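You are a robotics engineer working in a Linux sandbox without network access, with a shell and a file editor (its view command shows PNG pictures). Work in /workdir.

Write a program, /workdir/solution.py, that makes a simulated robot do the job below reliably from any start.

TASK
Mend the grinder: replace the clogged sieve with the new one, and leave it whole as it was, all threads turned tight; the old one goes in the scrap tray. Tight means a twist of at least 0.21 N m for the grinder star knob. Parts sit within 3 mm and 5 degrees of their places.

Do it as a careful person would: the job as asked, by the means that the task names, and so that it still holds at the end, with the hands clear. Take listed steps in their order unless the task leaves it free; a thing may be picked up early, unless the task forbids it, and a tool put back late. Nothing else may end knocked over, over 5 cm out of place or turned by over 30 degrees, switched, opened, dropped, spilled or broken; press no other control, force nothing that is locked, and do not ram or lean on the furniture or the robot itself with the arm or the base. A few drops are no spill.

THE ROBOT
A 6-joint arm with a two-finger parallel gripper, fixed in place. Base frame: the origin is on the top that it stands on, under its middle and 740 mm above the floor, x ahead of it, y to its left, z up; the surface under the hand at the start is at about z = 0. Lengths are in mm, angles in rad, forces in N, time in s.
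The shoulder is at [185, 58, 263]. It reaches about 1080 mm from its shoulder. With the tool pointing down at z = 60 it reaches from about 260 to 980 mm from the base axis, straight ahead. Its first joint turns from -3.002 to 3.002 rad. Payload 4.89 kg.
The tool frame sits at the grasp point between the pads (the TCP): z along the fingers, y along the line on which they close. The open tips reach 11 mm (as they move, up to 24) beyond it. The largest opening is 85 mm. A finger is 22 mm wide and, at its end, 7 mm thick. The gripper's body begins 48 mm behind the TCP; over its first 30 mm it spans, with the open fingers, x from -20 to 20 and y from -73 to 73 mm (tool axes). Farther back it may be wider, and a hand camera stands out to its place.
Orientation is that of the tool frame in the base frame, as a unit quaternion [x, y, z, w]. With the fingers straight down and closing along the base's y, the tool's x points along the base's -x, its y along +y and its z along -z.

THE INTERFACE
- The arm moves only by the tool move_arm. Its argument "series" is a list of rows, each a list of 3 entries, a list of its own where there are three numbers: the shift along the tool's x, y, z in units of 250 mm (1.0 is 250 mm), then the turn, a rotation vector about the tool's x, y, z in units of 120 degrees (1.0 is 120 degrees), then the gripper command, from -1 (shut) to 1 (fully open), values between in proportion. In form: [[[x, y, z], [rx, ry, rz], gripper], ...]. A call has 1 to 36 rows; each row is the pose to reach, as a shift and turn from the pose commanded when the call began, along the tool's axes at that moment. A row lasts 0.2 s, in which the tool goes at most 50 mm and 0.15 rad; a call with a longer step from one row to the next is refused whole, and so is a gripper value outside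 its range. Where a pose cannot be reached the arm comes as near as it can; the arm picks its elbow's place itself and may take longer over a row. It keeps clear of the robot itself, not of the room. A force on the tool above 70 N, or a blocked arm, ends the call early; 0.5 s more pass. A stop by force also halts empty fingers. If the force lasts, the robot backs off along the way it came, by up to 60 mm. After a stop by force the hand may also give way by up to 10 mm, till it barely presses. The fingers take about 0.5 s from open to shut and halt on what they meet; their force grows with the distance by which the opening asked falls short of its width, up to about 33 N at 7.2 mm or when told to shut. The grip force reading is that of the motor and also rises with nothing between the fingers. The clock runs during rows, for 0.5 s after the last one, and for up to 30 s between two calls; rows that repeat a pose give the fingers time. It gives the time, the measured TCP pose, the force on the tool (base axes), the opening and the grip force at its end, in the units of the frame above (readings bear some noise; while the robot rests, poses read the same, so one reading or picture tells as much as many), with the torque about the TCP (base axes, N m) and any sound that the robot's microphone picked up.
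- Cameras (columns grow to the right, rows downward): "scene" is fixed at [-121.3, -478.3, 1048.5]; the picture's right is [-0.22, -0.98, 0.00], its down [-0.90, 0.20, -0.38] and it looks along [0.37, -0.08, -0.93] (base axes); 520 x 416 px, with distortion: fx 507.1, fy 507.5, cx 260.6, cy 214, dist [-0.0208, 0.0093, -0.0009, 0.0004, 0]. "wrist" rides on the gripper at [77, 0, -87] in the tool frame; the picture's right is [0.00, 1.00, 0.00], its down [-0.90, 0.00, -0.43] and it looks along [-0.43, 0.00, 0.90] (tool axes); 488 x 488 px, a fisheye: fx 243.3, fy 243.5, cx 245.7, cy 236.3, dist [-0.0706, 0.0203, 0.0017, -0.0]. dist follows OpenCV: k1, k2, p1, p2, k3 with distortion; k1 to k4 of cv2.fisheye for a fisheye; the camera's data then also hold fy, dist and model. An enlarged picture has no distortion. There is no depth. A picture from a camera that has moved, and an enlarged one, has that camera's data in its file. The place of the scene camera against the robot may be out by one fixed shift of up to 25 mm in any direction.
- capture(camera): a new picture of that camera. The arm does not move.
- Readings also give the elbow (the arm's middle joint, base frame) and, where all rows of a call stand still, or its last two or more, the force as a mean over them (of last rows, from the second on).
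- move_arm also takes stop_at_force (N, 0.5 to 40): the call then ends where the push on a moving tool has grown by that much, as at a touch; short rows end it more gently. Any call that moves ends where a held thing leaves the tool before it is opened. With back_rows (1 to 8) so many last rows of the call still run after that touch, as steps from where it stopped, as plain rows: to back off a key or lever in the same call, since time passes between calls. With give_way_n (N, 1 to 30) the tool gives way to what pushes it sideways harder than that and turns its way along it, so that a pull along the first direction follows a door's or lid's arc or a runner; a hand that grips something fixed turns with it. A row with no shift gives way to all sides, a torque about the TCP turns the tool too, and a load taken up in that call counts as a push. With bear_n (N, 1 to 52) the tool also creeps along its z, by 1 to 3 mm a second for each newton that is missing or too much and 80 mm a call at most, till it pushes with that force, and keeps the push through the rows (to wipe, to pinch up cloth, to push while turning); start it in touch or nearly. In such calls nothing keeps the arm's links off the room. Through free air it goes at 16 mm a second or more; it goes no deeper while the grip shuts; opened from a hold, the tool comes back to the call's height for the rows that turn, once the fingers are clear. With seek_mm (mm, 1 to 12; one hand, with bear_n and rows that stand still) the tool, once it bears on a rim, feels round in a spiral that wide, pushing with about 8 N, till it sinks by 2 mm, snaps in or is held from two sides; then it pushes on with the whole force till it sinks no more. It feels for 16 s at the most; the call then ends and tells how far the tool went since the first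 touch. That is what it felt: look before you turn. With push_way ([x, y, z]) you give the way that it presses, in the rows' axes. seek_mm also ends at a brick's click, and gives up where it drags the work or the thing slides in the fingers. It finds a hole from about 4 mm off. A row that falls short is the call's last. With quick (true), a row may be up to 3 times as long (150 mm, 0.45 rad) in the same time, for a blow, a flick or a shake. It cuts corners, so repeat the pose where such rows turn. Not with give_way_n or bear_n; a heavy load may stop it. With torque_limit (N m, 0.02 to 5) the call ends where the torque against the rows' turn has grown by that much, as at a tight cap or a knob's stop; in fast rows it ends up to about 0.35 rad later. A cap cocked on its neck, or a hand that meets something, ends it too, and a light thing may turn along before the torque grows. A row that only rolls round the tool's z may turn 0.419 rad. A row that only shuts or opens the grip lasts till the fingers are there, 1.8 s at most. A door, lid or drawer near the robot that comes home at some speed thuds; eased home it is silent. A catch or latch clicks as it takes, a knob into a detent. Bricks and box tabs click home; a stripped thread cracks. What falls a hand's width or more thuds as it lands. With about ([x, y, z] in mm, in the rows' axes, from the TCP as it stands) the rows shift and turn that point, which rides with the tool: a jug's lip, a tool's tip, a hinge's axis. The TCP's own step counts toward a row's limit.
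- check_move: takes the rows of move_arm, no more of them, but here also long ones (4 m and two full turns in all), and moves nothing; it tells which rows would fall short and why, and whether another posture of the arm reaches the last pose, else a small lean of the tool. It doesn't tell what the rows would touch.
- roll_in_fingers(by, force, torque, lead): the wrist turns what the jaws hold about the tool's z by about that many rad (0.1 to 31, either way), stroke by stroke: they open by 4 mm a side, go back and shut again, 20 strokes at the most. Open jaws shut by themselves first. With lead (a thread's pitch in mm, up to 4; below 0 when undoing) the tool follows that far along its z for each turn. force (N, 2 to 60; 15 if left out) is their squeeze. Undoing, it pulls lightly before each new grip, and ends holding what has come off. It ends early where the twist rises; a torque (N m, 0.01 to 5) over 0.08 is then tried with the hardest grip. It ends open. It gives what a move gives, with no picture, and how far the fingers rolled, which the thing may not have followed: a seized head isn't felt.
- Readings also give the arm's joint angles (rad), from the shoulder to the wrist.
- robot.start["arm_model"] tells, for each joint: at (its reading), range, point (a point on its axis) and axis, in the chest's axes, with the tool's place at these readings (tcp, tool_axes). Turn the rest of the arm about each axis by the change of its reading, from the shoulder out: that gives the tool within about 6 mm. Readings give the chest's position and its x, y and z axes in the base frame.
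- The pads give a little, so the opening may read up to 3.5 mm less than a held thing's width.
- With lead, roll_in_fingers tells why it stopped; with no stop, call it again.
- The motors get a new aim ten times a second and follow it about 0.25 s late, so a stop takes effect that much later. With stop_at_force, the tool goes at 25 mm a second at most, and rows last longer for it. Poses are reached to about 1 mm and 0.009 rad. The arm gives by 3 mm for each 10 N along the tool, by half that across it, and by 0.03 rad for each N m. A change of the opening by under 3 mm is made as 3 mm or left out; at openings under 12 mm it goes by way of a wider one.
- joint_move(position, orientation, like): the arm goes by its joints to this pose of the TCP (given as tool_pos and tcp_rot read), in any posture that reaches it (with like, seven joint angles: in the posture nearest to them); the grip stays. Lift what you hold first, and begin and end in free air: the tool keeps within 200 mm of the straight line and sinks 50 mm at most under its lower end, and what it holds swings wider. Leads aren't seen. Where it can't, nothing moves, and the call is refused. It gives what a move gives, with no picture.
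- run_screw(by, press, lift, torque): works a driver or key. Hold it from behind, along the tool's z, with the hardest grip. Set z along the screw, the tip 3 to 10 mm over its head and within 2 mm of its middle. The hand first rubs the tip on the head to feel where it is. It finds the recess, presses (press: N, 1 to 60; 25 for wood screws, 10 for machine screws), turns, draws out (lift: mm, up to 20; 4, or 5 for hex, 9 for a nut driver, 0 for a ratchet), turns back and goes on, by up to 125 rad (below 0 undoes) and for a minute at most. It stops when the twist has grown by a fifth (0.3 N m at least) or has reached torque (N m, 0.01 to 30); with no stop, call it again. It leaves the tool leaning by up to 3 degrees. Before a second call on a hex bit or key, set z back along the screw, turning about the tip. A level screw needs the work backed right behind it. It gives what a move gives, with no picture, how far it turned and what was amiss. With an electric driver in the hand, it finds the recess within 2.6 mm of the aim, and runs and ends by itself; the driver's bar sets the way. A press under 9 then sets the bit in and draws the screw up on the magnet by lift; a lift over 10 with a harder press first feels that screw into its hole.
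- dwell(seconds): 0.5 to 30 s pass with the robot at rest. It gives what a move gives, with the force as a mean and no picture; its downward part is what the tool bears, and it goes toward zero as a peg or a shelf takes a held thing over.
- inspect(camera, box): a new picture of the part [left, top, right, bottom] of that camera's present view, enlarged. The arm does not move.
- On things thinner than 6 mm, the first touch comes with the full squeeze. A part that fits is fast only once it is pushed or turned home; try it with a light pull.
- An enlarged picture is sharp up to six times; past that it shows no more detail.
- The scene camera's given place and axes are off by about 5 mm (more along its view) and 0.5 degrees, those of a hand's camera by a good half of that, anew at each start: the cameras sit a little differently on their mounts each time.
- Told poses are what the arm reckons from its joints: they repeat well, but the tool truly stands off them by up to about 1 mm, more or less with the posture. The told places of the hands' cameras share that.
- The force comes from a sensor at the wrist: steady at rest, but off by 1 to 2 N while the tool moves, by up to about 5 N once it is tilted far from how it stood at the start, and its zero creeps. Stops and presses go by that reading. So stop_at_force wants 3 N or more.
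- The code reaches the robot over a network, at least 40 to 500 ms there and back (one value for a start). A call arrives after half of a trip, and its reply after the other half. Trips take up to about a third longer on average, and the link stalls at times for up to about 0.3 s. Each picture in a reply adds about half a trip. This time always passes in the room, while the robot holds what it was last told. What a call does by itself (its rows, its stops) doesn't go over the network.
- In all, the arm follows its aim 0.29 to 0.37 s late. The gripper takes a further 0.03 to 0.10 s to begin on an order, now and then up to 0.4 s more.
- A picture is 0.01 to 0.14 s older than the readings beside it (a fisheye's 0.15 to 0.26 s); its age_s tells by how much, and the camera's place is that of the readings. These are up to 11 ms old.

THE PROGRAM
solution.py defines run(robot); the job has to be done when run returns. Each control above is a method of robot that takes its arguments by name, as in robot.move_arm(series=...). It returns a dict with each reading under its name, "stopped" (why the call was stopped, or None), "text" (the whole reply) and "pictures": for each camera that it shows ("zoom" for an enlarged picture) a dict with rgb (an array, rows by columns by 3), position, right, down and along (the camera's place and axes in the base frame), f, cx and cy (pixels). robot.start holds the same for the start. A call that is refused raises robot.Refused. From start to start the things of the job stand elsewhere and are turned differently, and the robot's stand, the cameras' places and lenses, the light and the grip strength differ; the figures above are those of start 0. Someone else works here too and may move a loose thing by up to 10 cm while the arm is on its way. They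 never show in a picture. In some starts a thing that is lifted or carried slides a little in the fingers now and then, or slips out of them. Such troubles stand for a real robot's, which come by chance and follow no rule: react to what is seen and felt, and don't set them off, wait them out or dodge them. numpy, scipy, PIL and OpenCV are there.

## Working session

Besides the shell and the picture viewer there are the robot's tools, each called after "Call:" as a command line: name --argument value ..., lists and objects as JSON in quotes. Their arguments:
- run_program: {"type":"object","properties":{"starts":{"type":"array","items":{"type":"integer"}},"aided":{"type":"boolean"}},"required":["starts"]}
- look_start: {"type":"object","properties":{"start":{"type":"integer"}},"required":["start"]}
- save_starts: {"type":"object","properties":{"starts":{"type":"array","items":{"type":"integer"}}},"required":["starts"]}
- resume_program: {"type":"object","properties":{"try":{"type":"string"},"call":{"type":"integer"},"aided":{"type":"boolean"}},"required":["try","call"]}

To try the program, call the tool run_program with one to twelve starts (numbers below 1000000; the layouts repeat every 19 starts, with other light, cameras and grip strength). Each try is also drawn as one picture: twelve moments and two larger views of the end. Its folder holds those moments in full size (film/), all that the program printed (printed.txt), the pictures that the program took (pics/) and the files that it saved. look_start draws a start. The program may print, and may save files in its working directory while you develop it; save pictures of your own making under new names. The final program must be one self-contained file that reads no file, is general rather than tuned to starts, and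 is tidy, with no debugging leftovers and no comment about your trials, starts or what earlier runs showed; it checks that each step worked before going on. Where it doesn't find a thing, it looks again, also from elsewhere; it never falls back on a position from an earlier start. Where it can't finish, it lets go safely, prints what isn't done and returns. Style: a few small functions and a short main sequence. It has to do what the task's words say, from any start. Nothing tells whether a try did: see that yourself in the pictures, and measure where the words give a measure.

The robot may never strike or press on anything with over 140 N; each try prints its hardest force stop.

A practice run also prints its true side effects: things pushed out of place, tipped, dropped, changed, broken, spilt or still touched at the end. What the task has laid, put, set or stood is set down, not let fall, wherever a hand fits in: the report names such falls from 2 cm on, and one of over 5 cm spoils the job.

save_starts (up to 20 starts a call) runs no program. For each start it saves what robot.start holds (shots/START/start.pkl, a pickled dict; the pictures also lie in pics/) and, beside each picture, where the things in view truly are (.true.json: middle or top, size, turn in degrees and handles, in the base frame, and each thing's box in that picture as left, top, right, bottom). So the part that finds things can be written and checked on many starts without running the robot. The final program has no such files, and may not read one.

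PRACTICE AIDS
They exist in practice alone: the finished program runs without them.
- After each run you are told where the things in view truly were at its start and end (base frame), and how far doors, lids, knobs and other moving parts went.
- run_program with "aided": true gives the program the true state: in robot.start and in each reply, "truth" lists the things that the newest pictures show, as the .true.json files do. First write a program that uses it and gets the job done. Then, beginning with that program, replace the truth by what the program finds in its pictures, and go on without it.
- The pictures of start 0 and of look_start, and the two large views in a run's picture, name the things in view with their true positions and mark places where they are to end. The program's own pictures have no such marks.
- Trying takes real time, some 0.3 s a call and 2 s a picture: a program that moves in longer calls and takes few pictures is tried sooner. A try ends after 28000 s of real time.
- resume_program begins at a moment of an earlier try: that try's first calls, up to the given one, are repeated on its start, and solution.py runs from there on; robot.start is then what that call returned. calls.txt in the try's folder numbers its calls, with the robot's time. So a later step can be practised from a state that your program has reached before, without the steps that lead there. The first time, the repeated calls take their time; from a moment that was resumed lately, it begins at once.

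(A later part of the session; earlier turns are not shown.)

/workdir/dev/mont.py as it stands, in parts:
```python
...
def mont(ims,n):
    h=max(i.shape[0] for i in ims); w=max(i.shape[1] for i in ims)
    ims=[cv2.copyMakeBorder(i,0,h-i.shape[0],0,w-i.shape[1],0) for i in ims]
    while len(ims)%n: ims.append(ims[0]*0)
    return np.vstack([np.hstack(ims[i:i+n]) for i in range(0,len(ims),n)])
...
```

Call:
run_program --starts '[10,3]' --aided true

```text
start 10: the program ran to its end; ended at 7 s after 25 calls; force stops 0; side effects: none; picture: runs/014_start10/film.png
truly, at the start (base frame, mm): new sieve middle [307.0, -420.0, 17.0], turned -101.0 degrees; feed throat middle [253.0, -560.0, 124.0], turned -90.0 degrees; grinder cover middle [268.0, -560.0, 128.0], turned -90.0 degrees; grinder star knob middle [323.0, -560.0, 101.0], turned -90.0 degrees; grinder star knob middle [218.0, -499.0, 101.0], turned -90.0 degrees; grinder star knob middle [218.0, -621.0, 101.0], turned -90.0 degrees; scrap tray top [248.0, -820.0, 4.0], turned -90.0 degrees
truly, at the end (base frame, mm): new sieve middle [307.0, -420.0, 17.0], turned -101.0 degrees; feed throat middle [253.0, -560.0, 124.0], turned -90.0 degrees; grinder cover middle [268.0, -560.0, 128.0], turned -90.0 degrees; grinder star knob middle [323.0, -560.0, 101.0], turned -90.0 degrees; grinder star knob middle [218.0, -499.0, 101.0], turned -90.0 degrees; grinder star knob middle [218.0, -621.0, 101.0], turned -90.0 degrees; scrap tray top [248.0, -820.0, 4.0], turned -90.0 degrees; scrap tray middle [248.0, -820.0, 14.0], turned -90.0 degrees; leaflet middle [501.0, -293.0, 133.0], turned -96.0 degrees
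{'stopped': None, 'text': "would fall short: row 1 (row 1: the arm would meet the robot's body; short by 510.0 mm and 0.0 rad; another posture of the arm reaches the last pose)", 'would fall short': "row 1 (row 1: the arm would meet the robot's body; short by 510.0 mm and 0.0 rad; another posture of the arm reaches the last pose)", 'pictures': {}}
['chest position: [0.1, 0.0, 262.9]', 'chest axes: [[1.0, 0.0, 0.0], [0.0, 1.0, 0.0], [0.0, 0.0, 1.0]]'] [-215.  -742.1  422.1]
[ 253.9 -559.2  399.9] [-1.464, 0.206, 0.0, 1.461, 1.665, 1.573, -1.464] None
-100  21 21 21 21 21
-150  21 21 21 21 21
-200  226 21 21 21 21
-250  227 226 21 21 21
would fall short: row 1 (row 1: the arm would meet the robot's body; short by 102.0 mm and 0.0 rad; no clear posture reaches the last pose from here; it does with the tool turned by [-0.105, 0.506, 0.0] rad about the base axes)

start 3: the program ran to its end; ended at 5 s after 23 calls; force stops 0; side effects: none; picture: runs/014_start3/film.png
truly, at the start (base frame, mm): new sieve middle [256.0, -263.0, 17.0], turned 65.0 degrees; feed throat middle [203.0, -510.0, 124.0], turned -90.0 degrees; grinder cover middle [218.0, -510.0, 128.0], turned -90.0 degrees; grinder star knob middle [273.0, -510.0, 101.0], turned -90.0 degrees; grinder star knob middle [168.0, -449.0, 101.0], turned -90.0 degrees; grinder star knob middle [168.0, -571.0, 101.0], turned -90.0 degrees; scrap tray top [198.0, -770.0, 4.0], turned -90.0 degrees; leaflet middle [464.0, -193.0, 133.0], turned -81.0 degrees
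truly, at the end (base frame, mm): new sieve middle [256.0, -263.0, 17.0], turned 65.0 degrees; feed throat middle [203.0, -510.0, 124.0], turned -90.0 degrees; grinder cover middle [218.0, -510.0, 128.0], turned -90.0 degrees; grinder star knob middle [273.0, -510.0, 101.0], turned -90.0 degrees; grinder star knob middle [168.0, -449.0, 101.0], turned -90.0 degrees; grinder star knob middle [168.0, -571.0, 101.0], turned -90.0 degrees; scrap tray top [198.0, -770.0, 4.0], turned -90.0 degrees; scrap tray middle [198.0, -770.0, 14.0], turned -90.0 degrees
{'stopped': None, 'text': 'every row is in reach', 'every row is in reach': '', 'pictures': {}}
['chest position: [0.0, 0.0, 263.2]', 'chest axes: [[1.0, -0.0001, 0.0], [0.0001, 1.0, 0.0], [0.0, 0.0, 1.0]]'] [ 202.9 -509.6  330.2]
-100  225 21 21 21 21
-150  227 226 21 21 21
-200  226 225 226 21 21
-250  149 225 227 21 21
would fall short: row 1 (row 1: the arm would meet the robot's body; short by 210.0 mm and 0.0 rad; no clear posture reaches the last pose from here)
```

```bash
cd /workdir; ls; ls dev runs; cat dev/lib1.py
```

```text
dev
pics
runs
shots
solution.py
start0
dev:
a.png
lib0.py
lib1.py
m1.py
mont.py
sc_a.png
sc_b.png
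t1.py
t2.py
t3.py
t4.py
t5.py
t6.py
wr_a.png
wr_b.png

runs:
002_start2
003_start2
004_start2
005_start2
006_start2
007_start2
008_start2
009_start2
010_start2
011_start2
012_start2
013_start0
013_start1
013_start10
013_start11
013_start12
013_start3
013_start4
013_start5
013_start6
013_start7
013_start8
013_start9
014_start10
014_start3
import numpy as np, cv2, time, pickle, os
from scipy.spatial.transform import Rotation as Rot
UP=np.array([0,0,1.])
def wrap(a): return (a+np.pi)%(2*np.pi)-np.pi
def unit(a): return np.array([np.cos(a),np.sin(a),0.])
def down(yaw, tilt=0.0):
    c,s=np.cos(yaw),np.sin(yaw)
    return np.array([[c,s,0],[s,-c,0],[0,0,-1.]])@Rot.from_rotvec([0,tilt,0]).as_matrix()
def axes(c): return np.array([c['right'],c['down'],c['along']],float)
def project(c,P):
    q=(np.asarray(P,float)-np.array(c['position']))@axes(c).T
    x,y=q[...,0]/q[...,2],q[...,1]/q[...,2]
    m=c.get('model')
    if m=='fisheye':
        rr=np.hypot(q[...,0],q[...,1])+1e-9; th=np.arctan2(rr,q[...,2]); k=c['dist']
        d=th*(1+k[0]*th**2+k[1]*th**4+k[2]*th**6+k[3]*th**8); x,y=q[...,0]/rr*d,q[...,1]/rr*d
    elif m=='radial':
        k1,k2,p1,p2,k3=c['dist']; r2=x*x+y*y; s=1+k1*r2+k2*r2**2+k3*r2**3
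        x,y=x*s+2*p1*x*y+p2*(r2+2*x*x),y*s+p1*(r2+2*y*y)+2*p2*x*y
    return np.stack([c['f']*x+c['cx'],c.get('fy',c['f'])*y+c['cy']],-1)
def arm_az(p): return np.arctan2(p[1],p[0])-np.arcsin(min(1,127/np.hypot(p[0],p[1])))
def wrist(p,R): return wrap(arm_az(p)+np.pi-np.arctan2(R[1,0],R[0,0]))
class Arm:
    def __init__(s,robot):
        s.robot=robot; s.take(robot.start); s.sync(); s.w=robot.start['gripper_width']
        if robot.start['grasp_force']>5: s.w=0
        s.cam=robot.capture(camera='wrist')['pictures']['wrist']; s.c0=(s.p,s.R); s.n=0
    def take(s,r):
        s.r=r; s.p=np.array(r['tool_pos'],float); s.R=Rot.from_quat(r['tcp_rot']).as_matrix()
        if r['stopped']: s.sync()
        return r
    def sync(s): s.ap,s.aR=s.p.copy(),s.R.copy()
    def log(s,tag):
        r=s.r
        print(tag,'t',r['clock'],'p',r['tool_pos'],'e',np.round(s.p-s.ap,1),np.round(np.degrees(Rot.from_matrix(s.R@s.aR.T).as_rotvec()),1),'yaw %.1f'%np.degrees(np.arctan2(s.R[1,0],s.R[0,0])),'F',r['ft_force'],'T',r['torque'][2],'w',r['gripper_width'],r['stopped'] or '', r.get('sound',''))
    def send(s,way,**kw):
        for i in range(0,len(way),36):
            part=way[i:i+36]
            rows=[[list(s.aR.T@(p-s.ap)/250),list(Rot.from_matrix(s.aR.T@R).as_rotvec()/np.radians(120)),min(1,w/42.5-1)] for p,R,w in part]
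            s.ap,s.aR,s.w=part[-1]
            if s.take(s.robot.move_arm(series=rows,**kw))['stopped']: break
        return s.r
    def go(s,p=None,R=None,w=None,step=45,hold=0,**kw):
        p=s.ap if p is None else np.array(p,float); R=s.aR if R is None else R; w=s.w if w is None else w
        y0=np.arctan2(s.aR[1,0],s.aR[0,0])
        turn=wrap(arm_az(p)-arm_az(s.ap))-(wrist(p,R)-wrist(s.ap,s.aR))
        Z=lambda a:Rot.from_rotvec([0,0,a]).as_matrix()
        rest=Rot.from_matrix((Z(turn)@s.aR).T@R).as_rotvec()
        n=max(1,int(np.ceil(max(np.linalg.norm(p-s.ap)/step,(abs(turn)+np.linalg.norm(rest))/0.14))))
        way=[(s.ap+(p-s.ap)*f,Z(turn*f)@s.aR@Rot.from_rotvec(rest*f).as_matrix(),w) for f in np.arange(1,n+1)/n]
        return s.send(way+way[-1:]*hold,**kw)
    def hop(s,p,R,z,w=None):
        s.go([*s.ap[:2],max(z,s.ap[2])]); s.go([*p[:2],max(z,p[2])],R,w); s.go(p,R)
    def zoom(s,P,rad,tag=''):
        c=dict(s.cam); T=s.R@s.c0[1].T; c['position']=s.p+T@(np.array(c['position'])-s.c0[0])
        for k in('right','down','along'): c[k]=T@np.array(c[k])
        u=project(c,P); h=rad*c['f']/np.linalg.norm(np.array(P)-c['position'])
        box=np.clip([u[0]-h,u[1]-h,u[0]+h,u[1]+h],0,488)
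        r=s.robot.inspect(camera='wrist',box=[int(round(b)) for b in box]); s.keep(r,tag); return r['pictures']['zoom']
    def shot(s,tag=''):
        r=s.robot.capture(camera='wrist'); s.keep(r,tag); return r['pictures']['wrist']
    def keep(s,r,tag):
        s.n+=1; pickle.dump(r,open('v%03d_%s.pkl'%(s.n,tag),'wb'))
```

```bash
cd /workdir; cat dev/t1.py; echo ------; cat dev/t2.py; echo ------; cat dev/t4.py; echo -----; cat dev/t5.py
```

```text
def strokes(a,k,y0,y1,n,dz=0):
    way=[]
    for i in range(n):
        q=k+UP*dz*i; m=(y0+y1)/2
        way+=[(q,down(y0),0),(q,down(m),0),(q,down(y1),0),(q,down(y1),0),(q,down(y1),37),(q,down(m),37),(q,down(y0),37)]
        if len(way)>29 or i==n-1: a.send(way); way=[]
def run(robot):
    a=Arm(robot)
    c=np.array([610,153.,0])
    a.go([500,153,380],down(np.pi))
    for y in (180,90,270,20):
        a.go(c+[0,0,230],down(np.radians(y))); a.log('view'); a.zoom(c+[0,0,110],100,'whole')
    park=[c+[-80,-200,0],c+[-10,-200,0],c+[60,-200,0]]
    for y0,pk in zip(np.radians([210,90,330]),park):
        k=c+70*unit(y0); h=np.radians(23); hi=h if y0<5 else np.radians(21)
        a.hop(k+[0,0,160],down(y0-h),230,w=37); a.log('above'); a.zoom(k+[0,0,111],40,'knob')
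        a.go(k+[0,0,124],stop_at_force=8); a.log('down')
        strokes(a,k+[0,0,124],y0-h,y0+hi,48,0.0); a.log('strokes')
        for i in range(10):
            a.go(w=0); a.go(k+[0,0,127]); a.log('pull')
            if a.r['ft_force'][2]>-2: break
            a.go(k+[0,0,124]); a.go(w=37); strokes(a,k+[0,0,124],y0-h,y0+hi,1)
        a.go(k+[0,0,155]); a.log('lift'); a.zoom(k+[0,0,120],45,'heldknob')
        a.hop(pk+[0,0,45],down(np.radians(240)),230); a.go(pk+[0,0,15],stop_at_force=4); a.log('set')
        a.go(w=45); a.go(pk+[0,0,80]); a.zoom(pk+[0,0,21],40,'parkedknob')
    a.hop(c+[0,0,230],down(np.radians(210)),230,w=70); a.zoom(c+[0,0,110],100,'noknobs')
    a.go(c+[0,0,172],stop_at_force=8); a.log('cover'); a.go(w=0); a.log('grip'); a.shot('heldcover')
    a.go(c+[0,0,200],stop_at_force=20); a.log('lift'); a.shot('heldcover'); a.zoom(c+[0,0,120],100,'heldcover')
    a.go(c+[0,0,250]); a.log('lift'); a.shot('heldcover')
    pk=c+[-230,-160,0]
    a.hop(pk+[0,0,105],a.aR,250); a.go(pk+[0,0,70],stop_at_force=6); a.log('set'); a.go(w=75); a.go(pk+[0,0,160]); a.zoom(pk+[0,0,40],100,'parkedcover')
    a.hop(c+[0,0,200],down(np.radians(210)),220,w=50); a.zoom(c+[0,0,110],100,'throat'); a.zoom(c+[0,0,120],45,'throat')
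    a.go(c+[0,-190,260],down(-np.pi/2)); a.go(c+[0,-140,150],down(-np.pi/2,-0.95)); a.zoom(c+[0,0,110],45,'side')
    a.go(c+[0,-190,260],down(-np.pi/2))
    a.hop(c+[0,0,200],down(np.radians(210)),220,w=50)
    print([t for t in robot.capture(camera='wrist')['truth']])
------
def strokes(a,k,y0,y1,n,dz=0):
    way=[]
    for i in range(n):
        q=k+UP*dz*i; m=(y0+y1)/2
        way+=[(q,down(y0),0),(q,down(m),0),(q,down(y1),0),(q,down(y1),0),(q,down(y1),37),(q,down(m),37),(q,down(y0),37)]
        if len(way)>29 or i==n-1: a.send(way); way=[]
def run(robot):
    a=Arm(robot)
    c=np.array([610,153.,0]); Y=down(np.radians(210))
    a.go(c+[0,0,147],Y,w=40,stop_at_force=6); a.go(w=0); a.log('throat'); a.go(c+[0,0,185]); a.log('lift'); a.zoom(c+[0,0,140],60,'heldthroat')
    pk=c+[140,-160,0]
    a.hop(pk+[0,0,55],Y,200); a.go(pk+[0,0,25],stop_at_force=4); a.log('set'); a.go(w=45); a.go(pk+[0,0,90]); a.zoom(pk+[0,0,15],50,'parkedthroat')
    a.go(pk+[0,-100,150],down(-np.pi/2));a.go(pk+[0,-10,60],down(-np.pi/2,-0.5)); a.zoom(pk+[0,0,15],50,'side'); a.go(pk+[0,-100,150],down(-np.pi/2))
    a.hop(c+[0,0,170],Y,200,w=75); a.zoom(c+[0,0,100],55,'oldsieve')
    a.go(c+[0,0,119],stop_at_force=6); a.go(w=0); a.log('old'); a.go(c+[0,0,170]); a.log('lift'); a.zoom(c+[0,0,130],65,'heldold')
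    t=np.array([870,148,0.]); T=down(np.radians(270))
    a.hop(t+[0,0,75],T,200); a.zoom(t+[0,0,20],90,'tray'); a.go(t+[0,0,30],stop_at_force=4); a.log('set'); a.go(w=70); a.go(t+[0,0,120]); a.zoom(t+[0,0,20],90,'tray')
    a.hop(c+[0,0,170],Y,200,w=75); a.zoom(c+[0,0,90],55,'seat'); a.zoom(c+[0,0,90],100,'seat')
    a.go(c+[0,-190,260],down(-np.pi/2)); a.go(c+[0,-140,150],down(-np.pi/2,-0.95)); a.zoom(c+[0,0,95],45,'side'); a.zoom(c+[-61,-35,95],20,'side')
    a.go(c+[0,-190,260],down(-np.pi/2))
    s=np.array([481,88,0.])
    a.hop(s+[0,0,100],down(np.pi),200,w=75); a.zoom(s+[0,0,20],55,'newsieve')
    a.go(s+[0,0,37],stop_at_force=6); a.go(w=0); a.log('new'); a.hop(c+[0,0,160],Y,200); a.zoom(c+[0,0,120],65,'heldnew')
    a.go(c+[0,0,135]); a.zoom(c+[0,0,110],55,'heldnew')
    a.go(c+[0,0,112],stop_at_force=5); a.log('insert'); a.go(w=75); a.go(c+[0,0,170]); a.zoom(c+[0,0,100],55,'newin')
    a.hop(pk+[0,0,60],Y,200,w=40); a.go(pk+[0,0,37],stop_at_force=6); a.go(w=0); a.hop(c+[0,0,165],Y,200); a.zoom(c+[0,0,130],55,'heldthroat')
    a.go(c+[0,0,140],stop_at_force=5); a.log('insert'); a.go(w=45); a.go(c+[0,0,200]); a.zoom(c+[0,0,120],55,'throatin')
    pk=c+[-230,-160,0]
    a.hop(pk+[0,0,130],Y,230,w=70); a.go(pk+[0,0,90],stop_at_force=6); a.go(w=0); a.hop(c+[0,0,200],Y,250); a.zoom(c+70*unit(np.radians(210))+[0,0,110],30,'ear')
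    a.go(c+[0,0,165],stop_at_force=8); a.log('insert'); a.zoom(c+70*unit(np.radians(210))+[0,0,90],30,'ear'); a.go(w=75); a.go(c+[0,0,230])
    print([t for t in robot.capture(camera='wrist')['truth']])
------
def kn(robot,k): return [(t['centre'],t['yaw'],t['tilt']) for t in robot.capture(camera='wrist')['truth'] if 'knob' in t['name'] and np.hypot(*(np.array(t['centre'])-k)[:2])<30]
def run(robot):
    a=Arm(robot)
    c=np.array([610,153.,0]); pk=c+[-80,-200,0]
    y0=np.radians(210); k=c+70*unit(y0); h=np.radians(23)
    print([robot.dwell(seconds=0.5)['torque'][2] for i in range(8)])
    print([robot.move_arm(series=[[[0,0,0],[0,0,0],-1]])['torque'][2] for i in range(8)])
    for j in range(4):
        a.go(w=37); a.go(k+[0,0,124],down(y0+h-j*0.1)); a.go(w=0); a.log('regrip')
        for y in np.linspace(y0+h-j*0.1,y0-h,7)[1:]:
            a.go(R=down(y)); print(round(np.degrees(y)),a.r['gripper_width'],[a.r['torque'][2]]+[robot.dwell(seconds=0.5)['torque'][2] for i in range(3)],kn(robot,k),[l for l in a.r['text'].split('\n') if 'sound' in l or 'hear' in l])
    a.go(w=37); a.go(k+[0,0,160])
    p=k+[0,0,160]
    for ax in (1,0):
      out=[]
      for d in list(np.arange(0,2.5,0.3))+list(np.arange(2.1,-2.5,-0.3)):
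        q=p.copy(); q[ax]+=d; a.go(q); out.append((round(float(d),1),round(float(a.p[ax]-p[ax]),1)))
      print(out)
-----
def th(r,name):
    return next((t for t in r['truth'] if t['name']==name),None)
def sieve(a):
    r=a.robot.capture(camera='wrist'); t=th(r,'new sieve')
    return t
def run(robot):
    a=Arm(robot)
    t=th(robot.start,'grinder cover'); gy=np.radians(t['yaw']); c=np.array([*t['centre'][:2],0])-15*unit(gy+np.pi/2)
    s0=th(robot.start,'new sieve')['centre']
    a.go([*a.ap[:2],max(a.ap[2],330)])
    front=gy-np.pi/2
    a.go(c+[0,0,330],down(arm_az(c)+np.pi)); a.shot('top'); a.zoom(c+[0,0,100],170,'top')
    for y in (210,90,330):
        y=gy+np.radians(y)
        a.go(c+[0,0,230],down(y)); a.zoom(c+[0,0,110],100,'whole')
        k=c+70*unit(y)
        a.go(k+[0,0,230]); a.go(k+[0,0,150]); a.zoom(k+[0,0,111],40,'knob'); a.go(k+[0,0,230])
    a.go(c+[0,0,300],down(front)); a.shot('front')
    t=th(robot.capture(camera='scene'),'new sieve') or sieve(a)
    print('sieve',s0,t['centre'])
    for rep in range(3):
        s=np.array([*t['centre'][:2],0]); d=s-c; yaw=np.arctan2(d[1],d[0])
        if np.cos(yaw-front)<-0.5: yaw=gy
        if abs(wrist(s,down(yaw)))>2.9: yaw+=0.4
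        a.hop(s+[0,0,200],down(yaw),260,w=75); a.shot('sieve'); a.go(s+[0,0,110]); a.zoom(s+[0,0,20],55,'sieve')
        t=sieve(a); print('over',t['centre'])
        if np.hypot(*(t['centre']-s)[:2])>3: continue
        a.go(s+[0,0,37],stop_at_force=6); a.go(w=0); print('grip',a.r['gripper_width'],a.r['stopped'])
        pk=c+200*unit(front)+(rep-1)*80*unit(gy)
        for q in (s+[0,0,70],s+[0,0,260],pk+[0,0,260],pk+[0,0,60]):
            a.go(q); t=sieve(a); print('  ',a.r['clock'],a.r['gripper_width'],a.r['stopped'],t and (np.round(t['centre']-a.p),t['tilt'],t['centre'][2]))
            if a.r['gripper_width']<20: a.shot('lost'); break
        if a.r['gripper_width']>20: a.go(pk+[0,0,25],stop_at_force=4)
        a.go(w=75); a.go([*a.ap[:2],200]); t=sieve(a); print('put',t and (t['centre'],t['tilt']))
        if t is None or t['tilt']>5: break
```

View /workdir/start0/pics/000_scene.png

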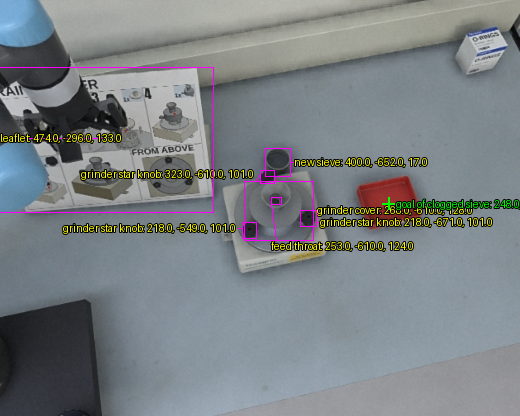

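View /workdir/start0/pics/000_wrist.png

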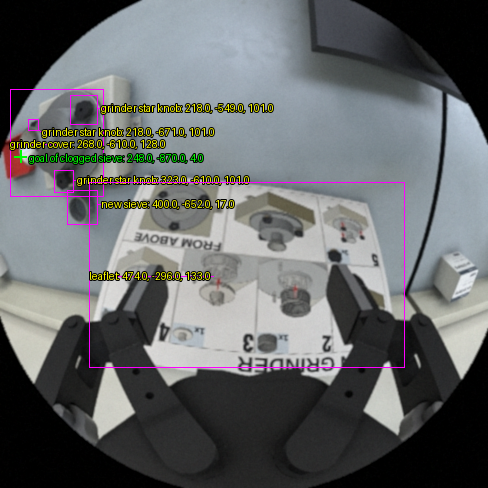

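```bash
cd /workdir; cat dev/mont.py; ls shots/0 shots/0/pics runs/013_start0 runs/013_start0/pics | head -120; python3 dev/mont.py dev/sc_a.png 3 shots/{0,1,2,3,4,5,6,7,8}/pics/*scene.png;  python3 dev/mont.py dev/sc_b.png 3 shots/{9,10,11,12,13,14,15,16,17,18}/pics/*scene.png
```

```text
import sys, cv2, numpy as np
def mont(ims,n):
    h=max(i.shape[0] for i in ims); w=max(i.shape[1] for i in ims)
    ims=[cv2.copyMakeBorder(i,0,h-i.shape[0],0,w-i.shape[1],0) for i in ims]
    while len(ims)%n: ims.append(ims[0]*0)
    return np.vstack([np.hstack(ims[i:i+n]) for i in range(0,len(ims),n)])
if __name__=='__main__':
    out=sys.argv[1]; n=int(sys.argv[2]); ims=[]
    for f in sys.argv[3:]:
        im=cv2.imread(f); p=f.split('/'); cv2.putText(im,(p[1] if len(p)>2 else '')+' '+p[-1][:-4],(4,14),0,0.45,(0,255,255),1); ims.append(im)
    cv2.imwrite(out,mont(ims,n))
runs/013_start0:
calls.txt
film
film.png
pics
printed.txt
solution.py
v001_top.pkl
v002_top.pkl
v003_whole.pkl
v004_knob.pkl
v005_whole.pkl
v006_knob.pkl
v007_whole.pkl
v008_knob.pkl
v009_front.pkl
v010_sieve.pkl
v011_sieve.pkl
v012_sieve.pkl
v013_sieve.pkl
v014_sieve.pkl
v015_sieve.pkl

runs/013_start0/pics:
000_scene.json
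000_scene.png
000_wrist.json
000_wrist.png
001_wrist.json
001_wrist.png
004_wrist.json
004_wrist.png
005_zoom.json
005_zoom.png
008_zoom.json
008_zoom.png
011_zoom.json
011_zoom.png
015_zoom.json
015_zoom.png
018_zoom.json
018_zoom.png
022_zoom.json
022_zoom.png
025_zoom.json
025_zoom.png
029_wrist.json
029_wrist.png
030_scene.json
030_scene.png
035_wrist.json
035_wrist.png
037_zoom.json
037_zoom.png
038_wrist.json
038_wrist.png
043_wrist.json
043_wrist.png
046_wrist.json
046_wrist.png
050_wrist.json
050_wrist.png
052_wrist.json
052_wrist.png
057_wrist.json
057_wrist.png
063_wrist.json
063_wrist.png
065_zoom.json
065_zoom.png
066_wrist.json
066_wrist.png
071_wrist.json
071_wrist.png
074_wrist.json
074_wrist.png
076_wrist.json
076_wrist.png
078_wrist.json
078_wrist.png
083_wrist.json
083_wrist.png
088_wrist.json
088_wrist.png
090_zoom.json
090_zoom.png
091_wrist.json
091_wrist.png
096_wrist.json
096_wrist.png
098_wrist.json
098_wrist.png
101_wrist.json
101_wrist.png
103_wrist.json
103_wrist.png
108_wrist.json
108_wrist.png

shots/0:
pics
start.pkl

shots/0/pics:
000_scene.json
000_scene.png
000_scene.true.json
000_wrist.json
000_wrist.png
000_wrist.true.json
```

View /workdir/dev/sc_a.png

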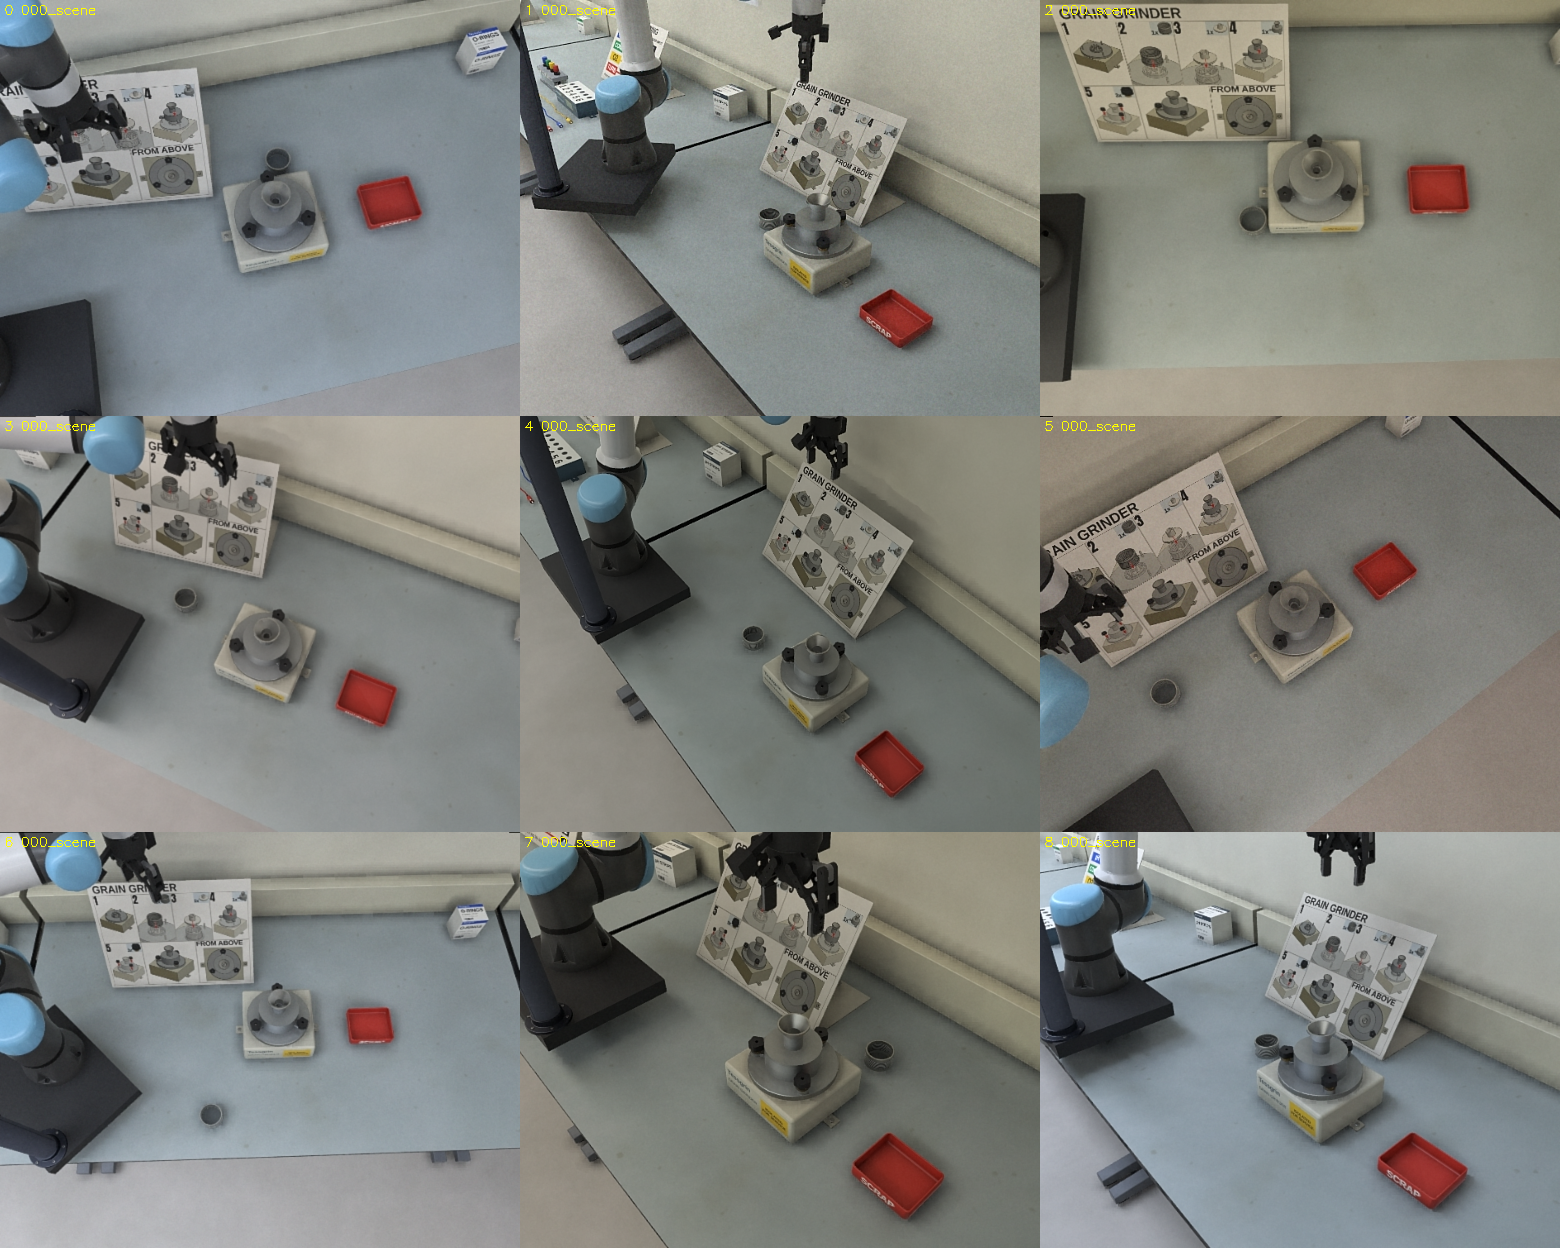

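View /workdir/dev/sc_b.png

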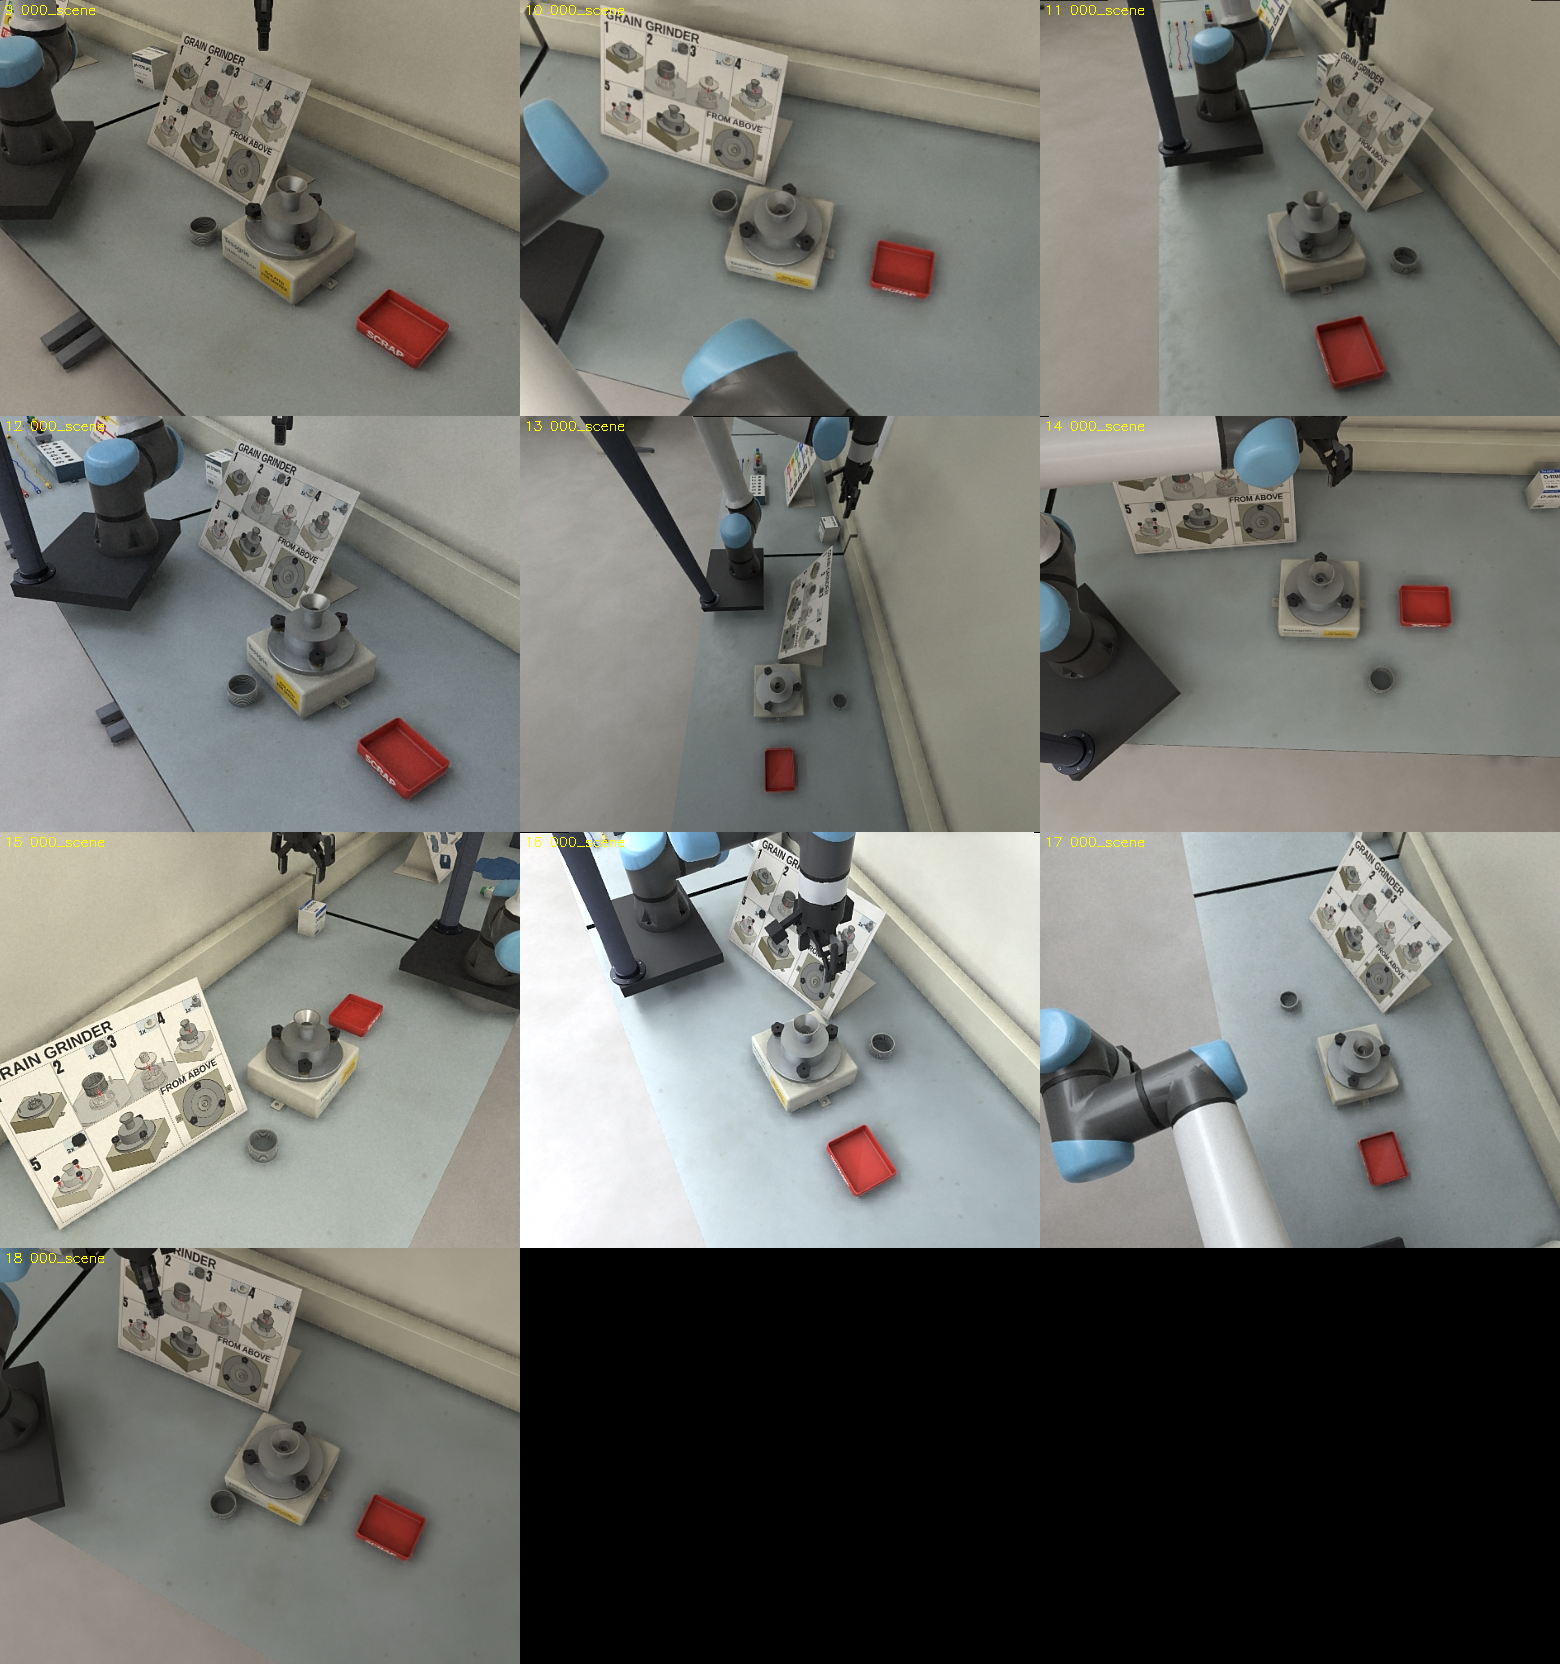

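```bash
cd /workdir; cat > dev/vm.py <<'E'
import sys,pickle,cv2,numpy as np
sys.path.insert(0,'/workdir/dev')
from mont import mont
out=sys.argv[1]; n=int(sys.argv[2]); ims=[]
for f in sys.argv[3:]:
    r=pickle.load(open(f,'rb')); c=list(r['pictures'].values())[0] if 'pictures' in r else r
    im=np.ascontiguousarray(c['rgb'][...,::-1]); p=f.split('/'); cv2.putText(im,p[-2]+' '+p[-1][:-4],(4,14),0,0.45,(0,255,255),1); ims.append(im)
cv2.imwrite(out,mont(ims,n))
E
python3 dev/vm.py dev/a.png 4 runs/013_start{0,1,3,4,5,6,7,8,9,11,12}/v001*; python3 dev/vm.py dev/b.png 4 runs/013_start{0,1,3,4,5,6,7,8,9,11,12}/v003*; python3 dev/vm.py dev/c.png 4 runs/013_start{0,1,3,4,5,6,7,8,9,11,12}/v004*
```

```text
(no output)
```

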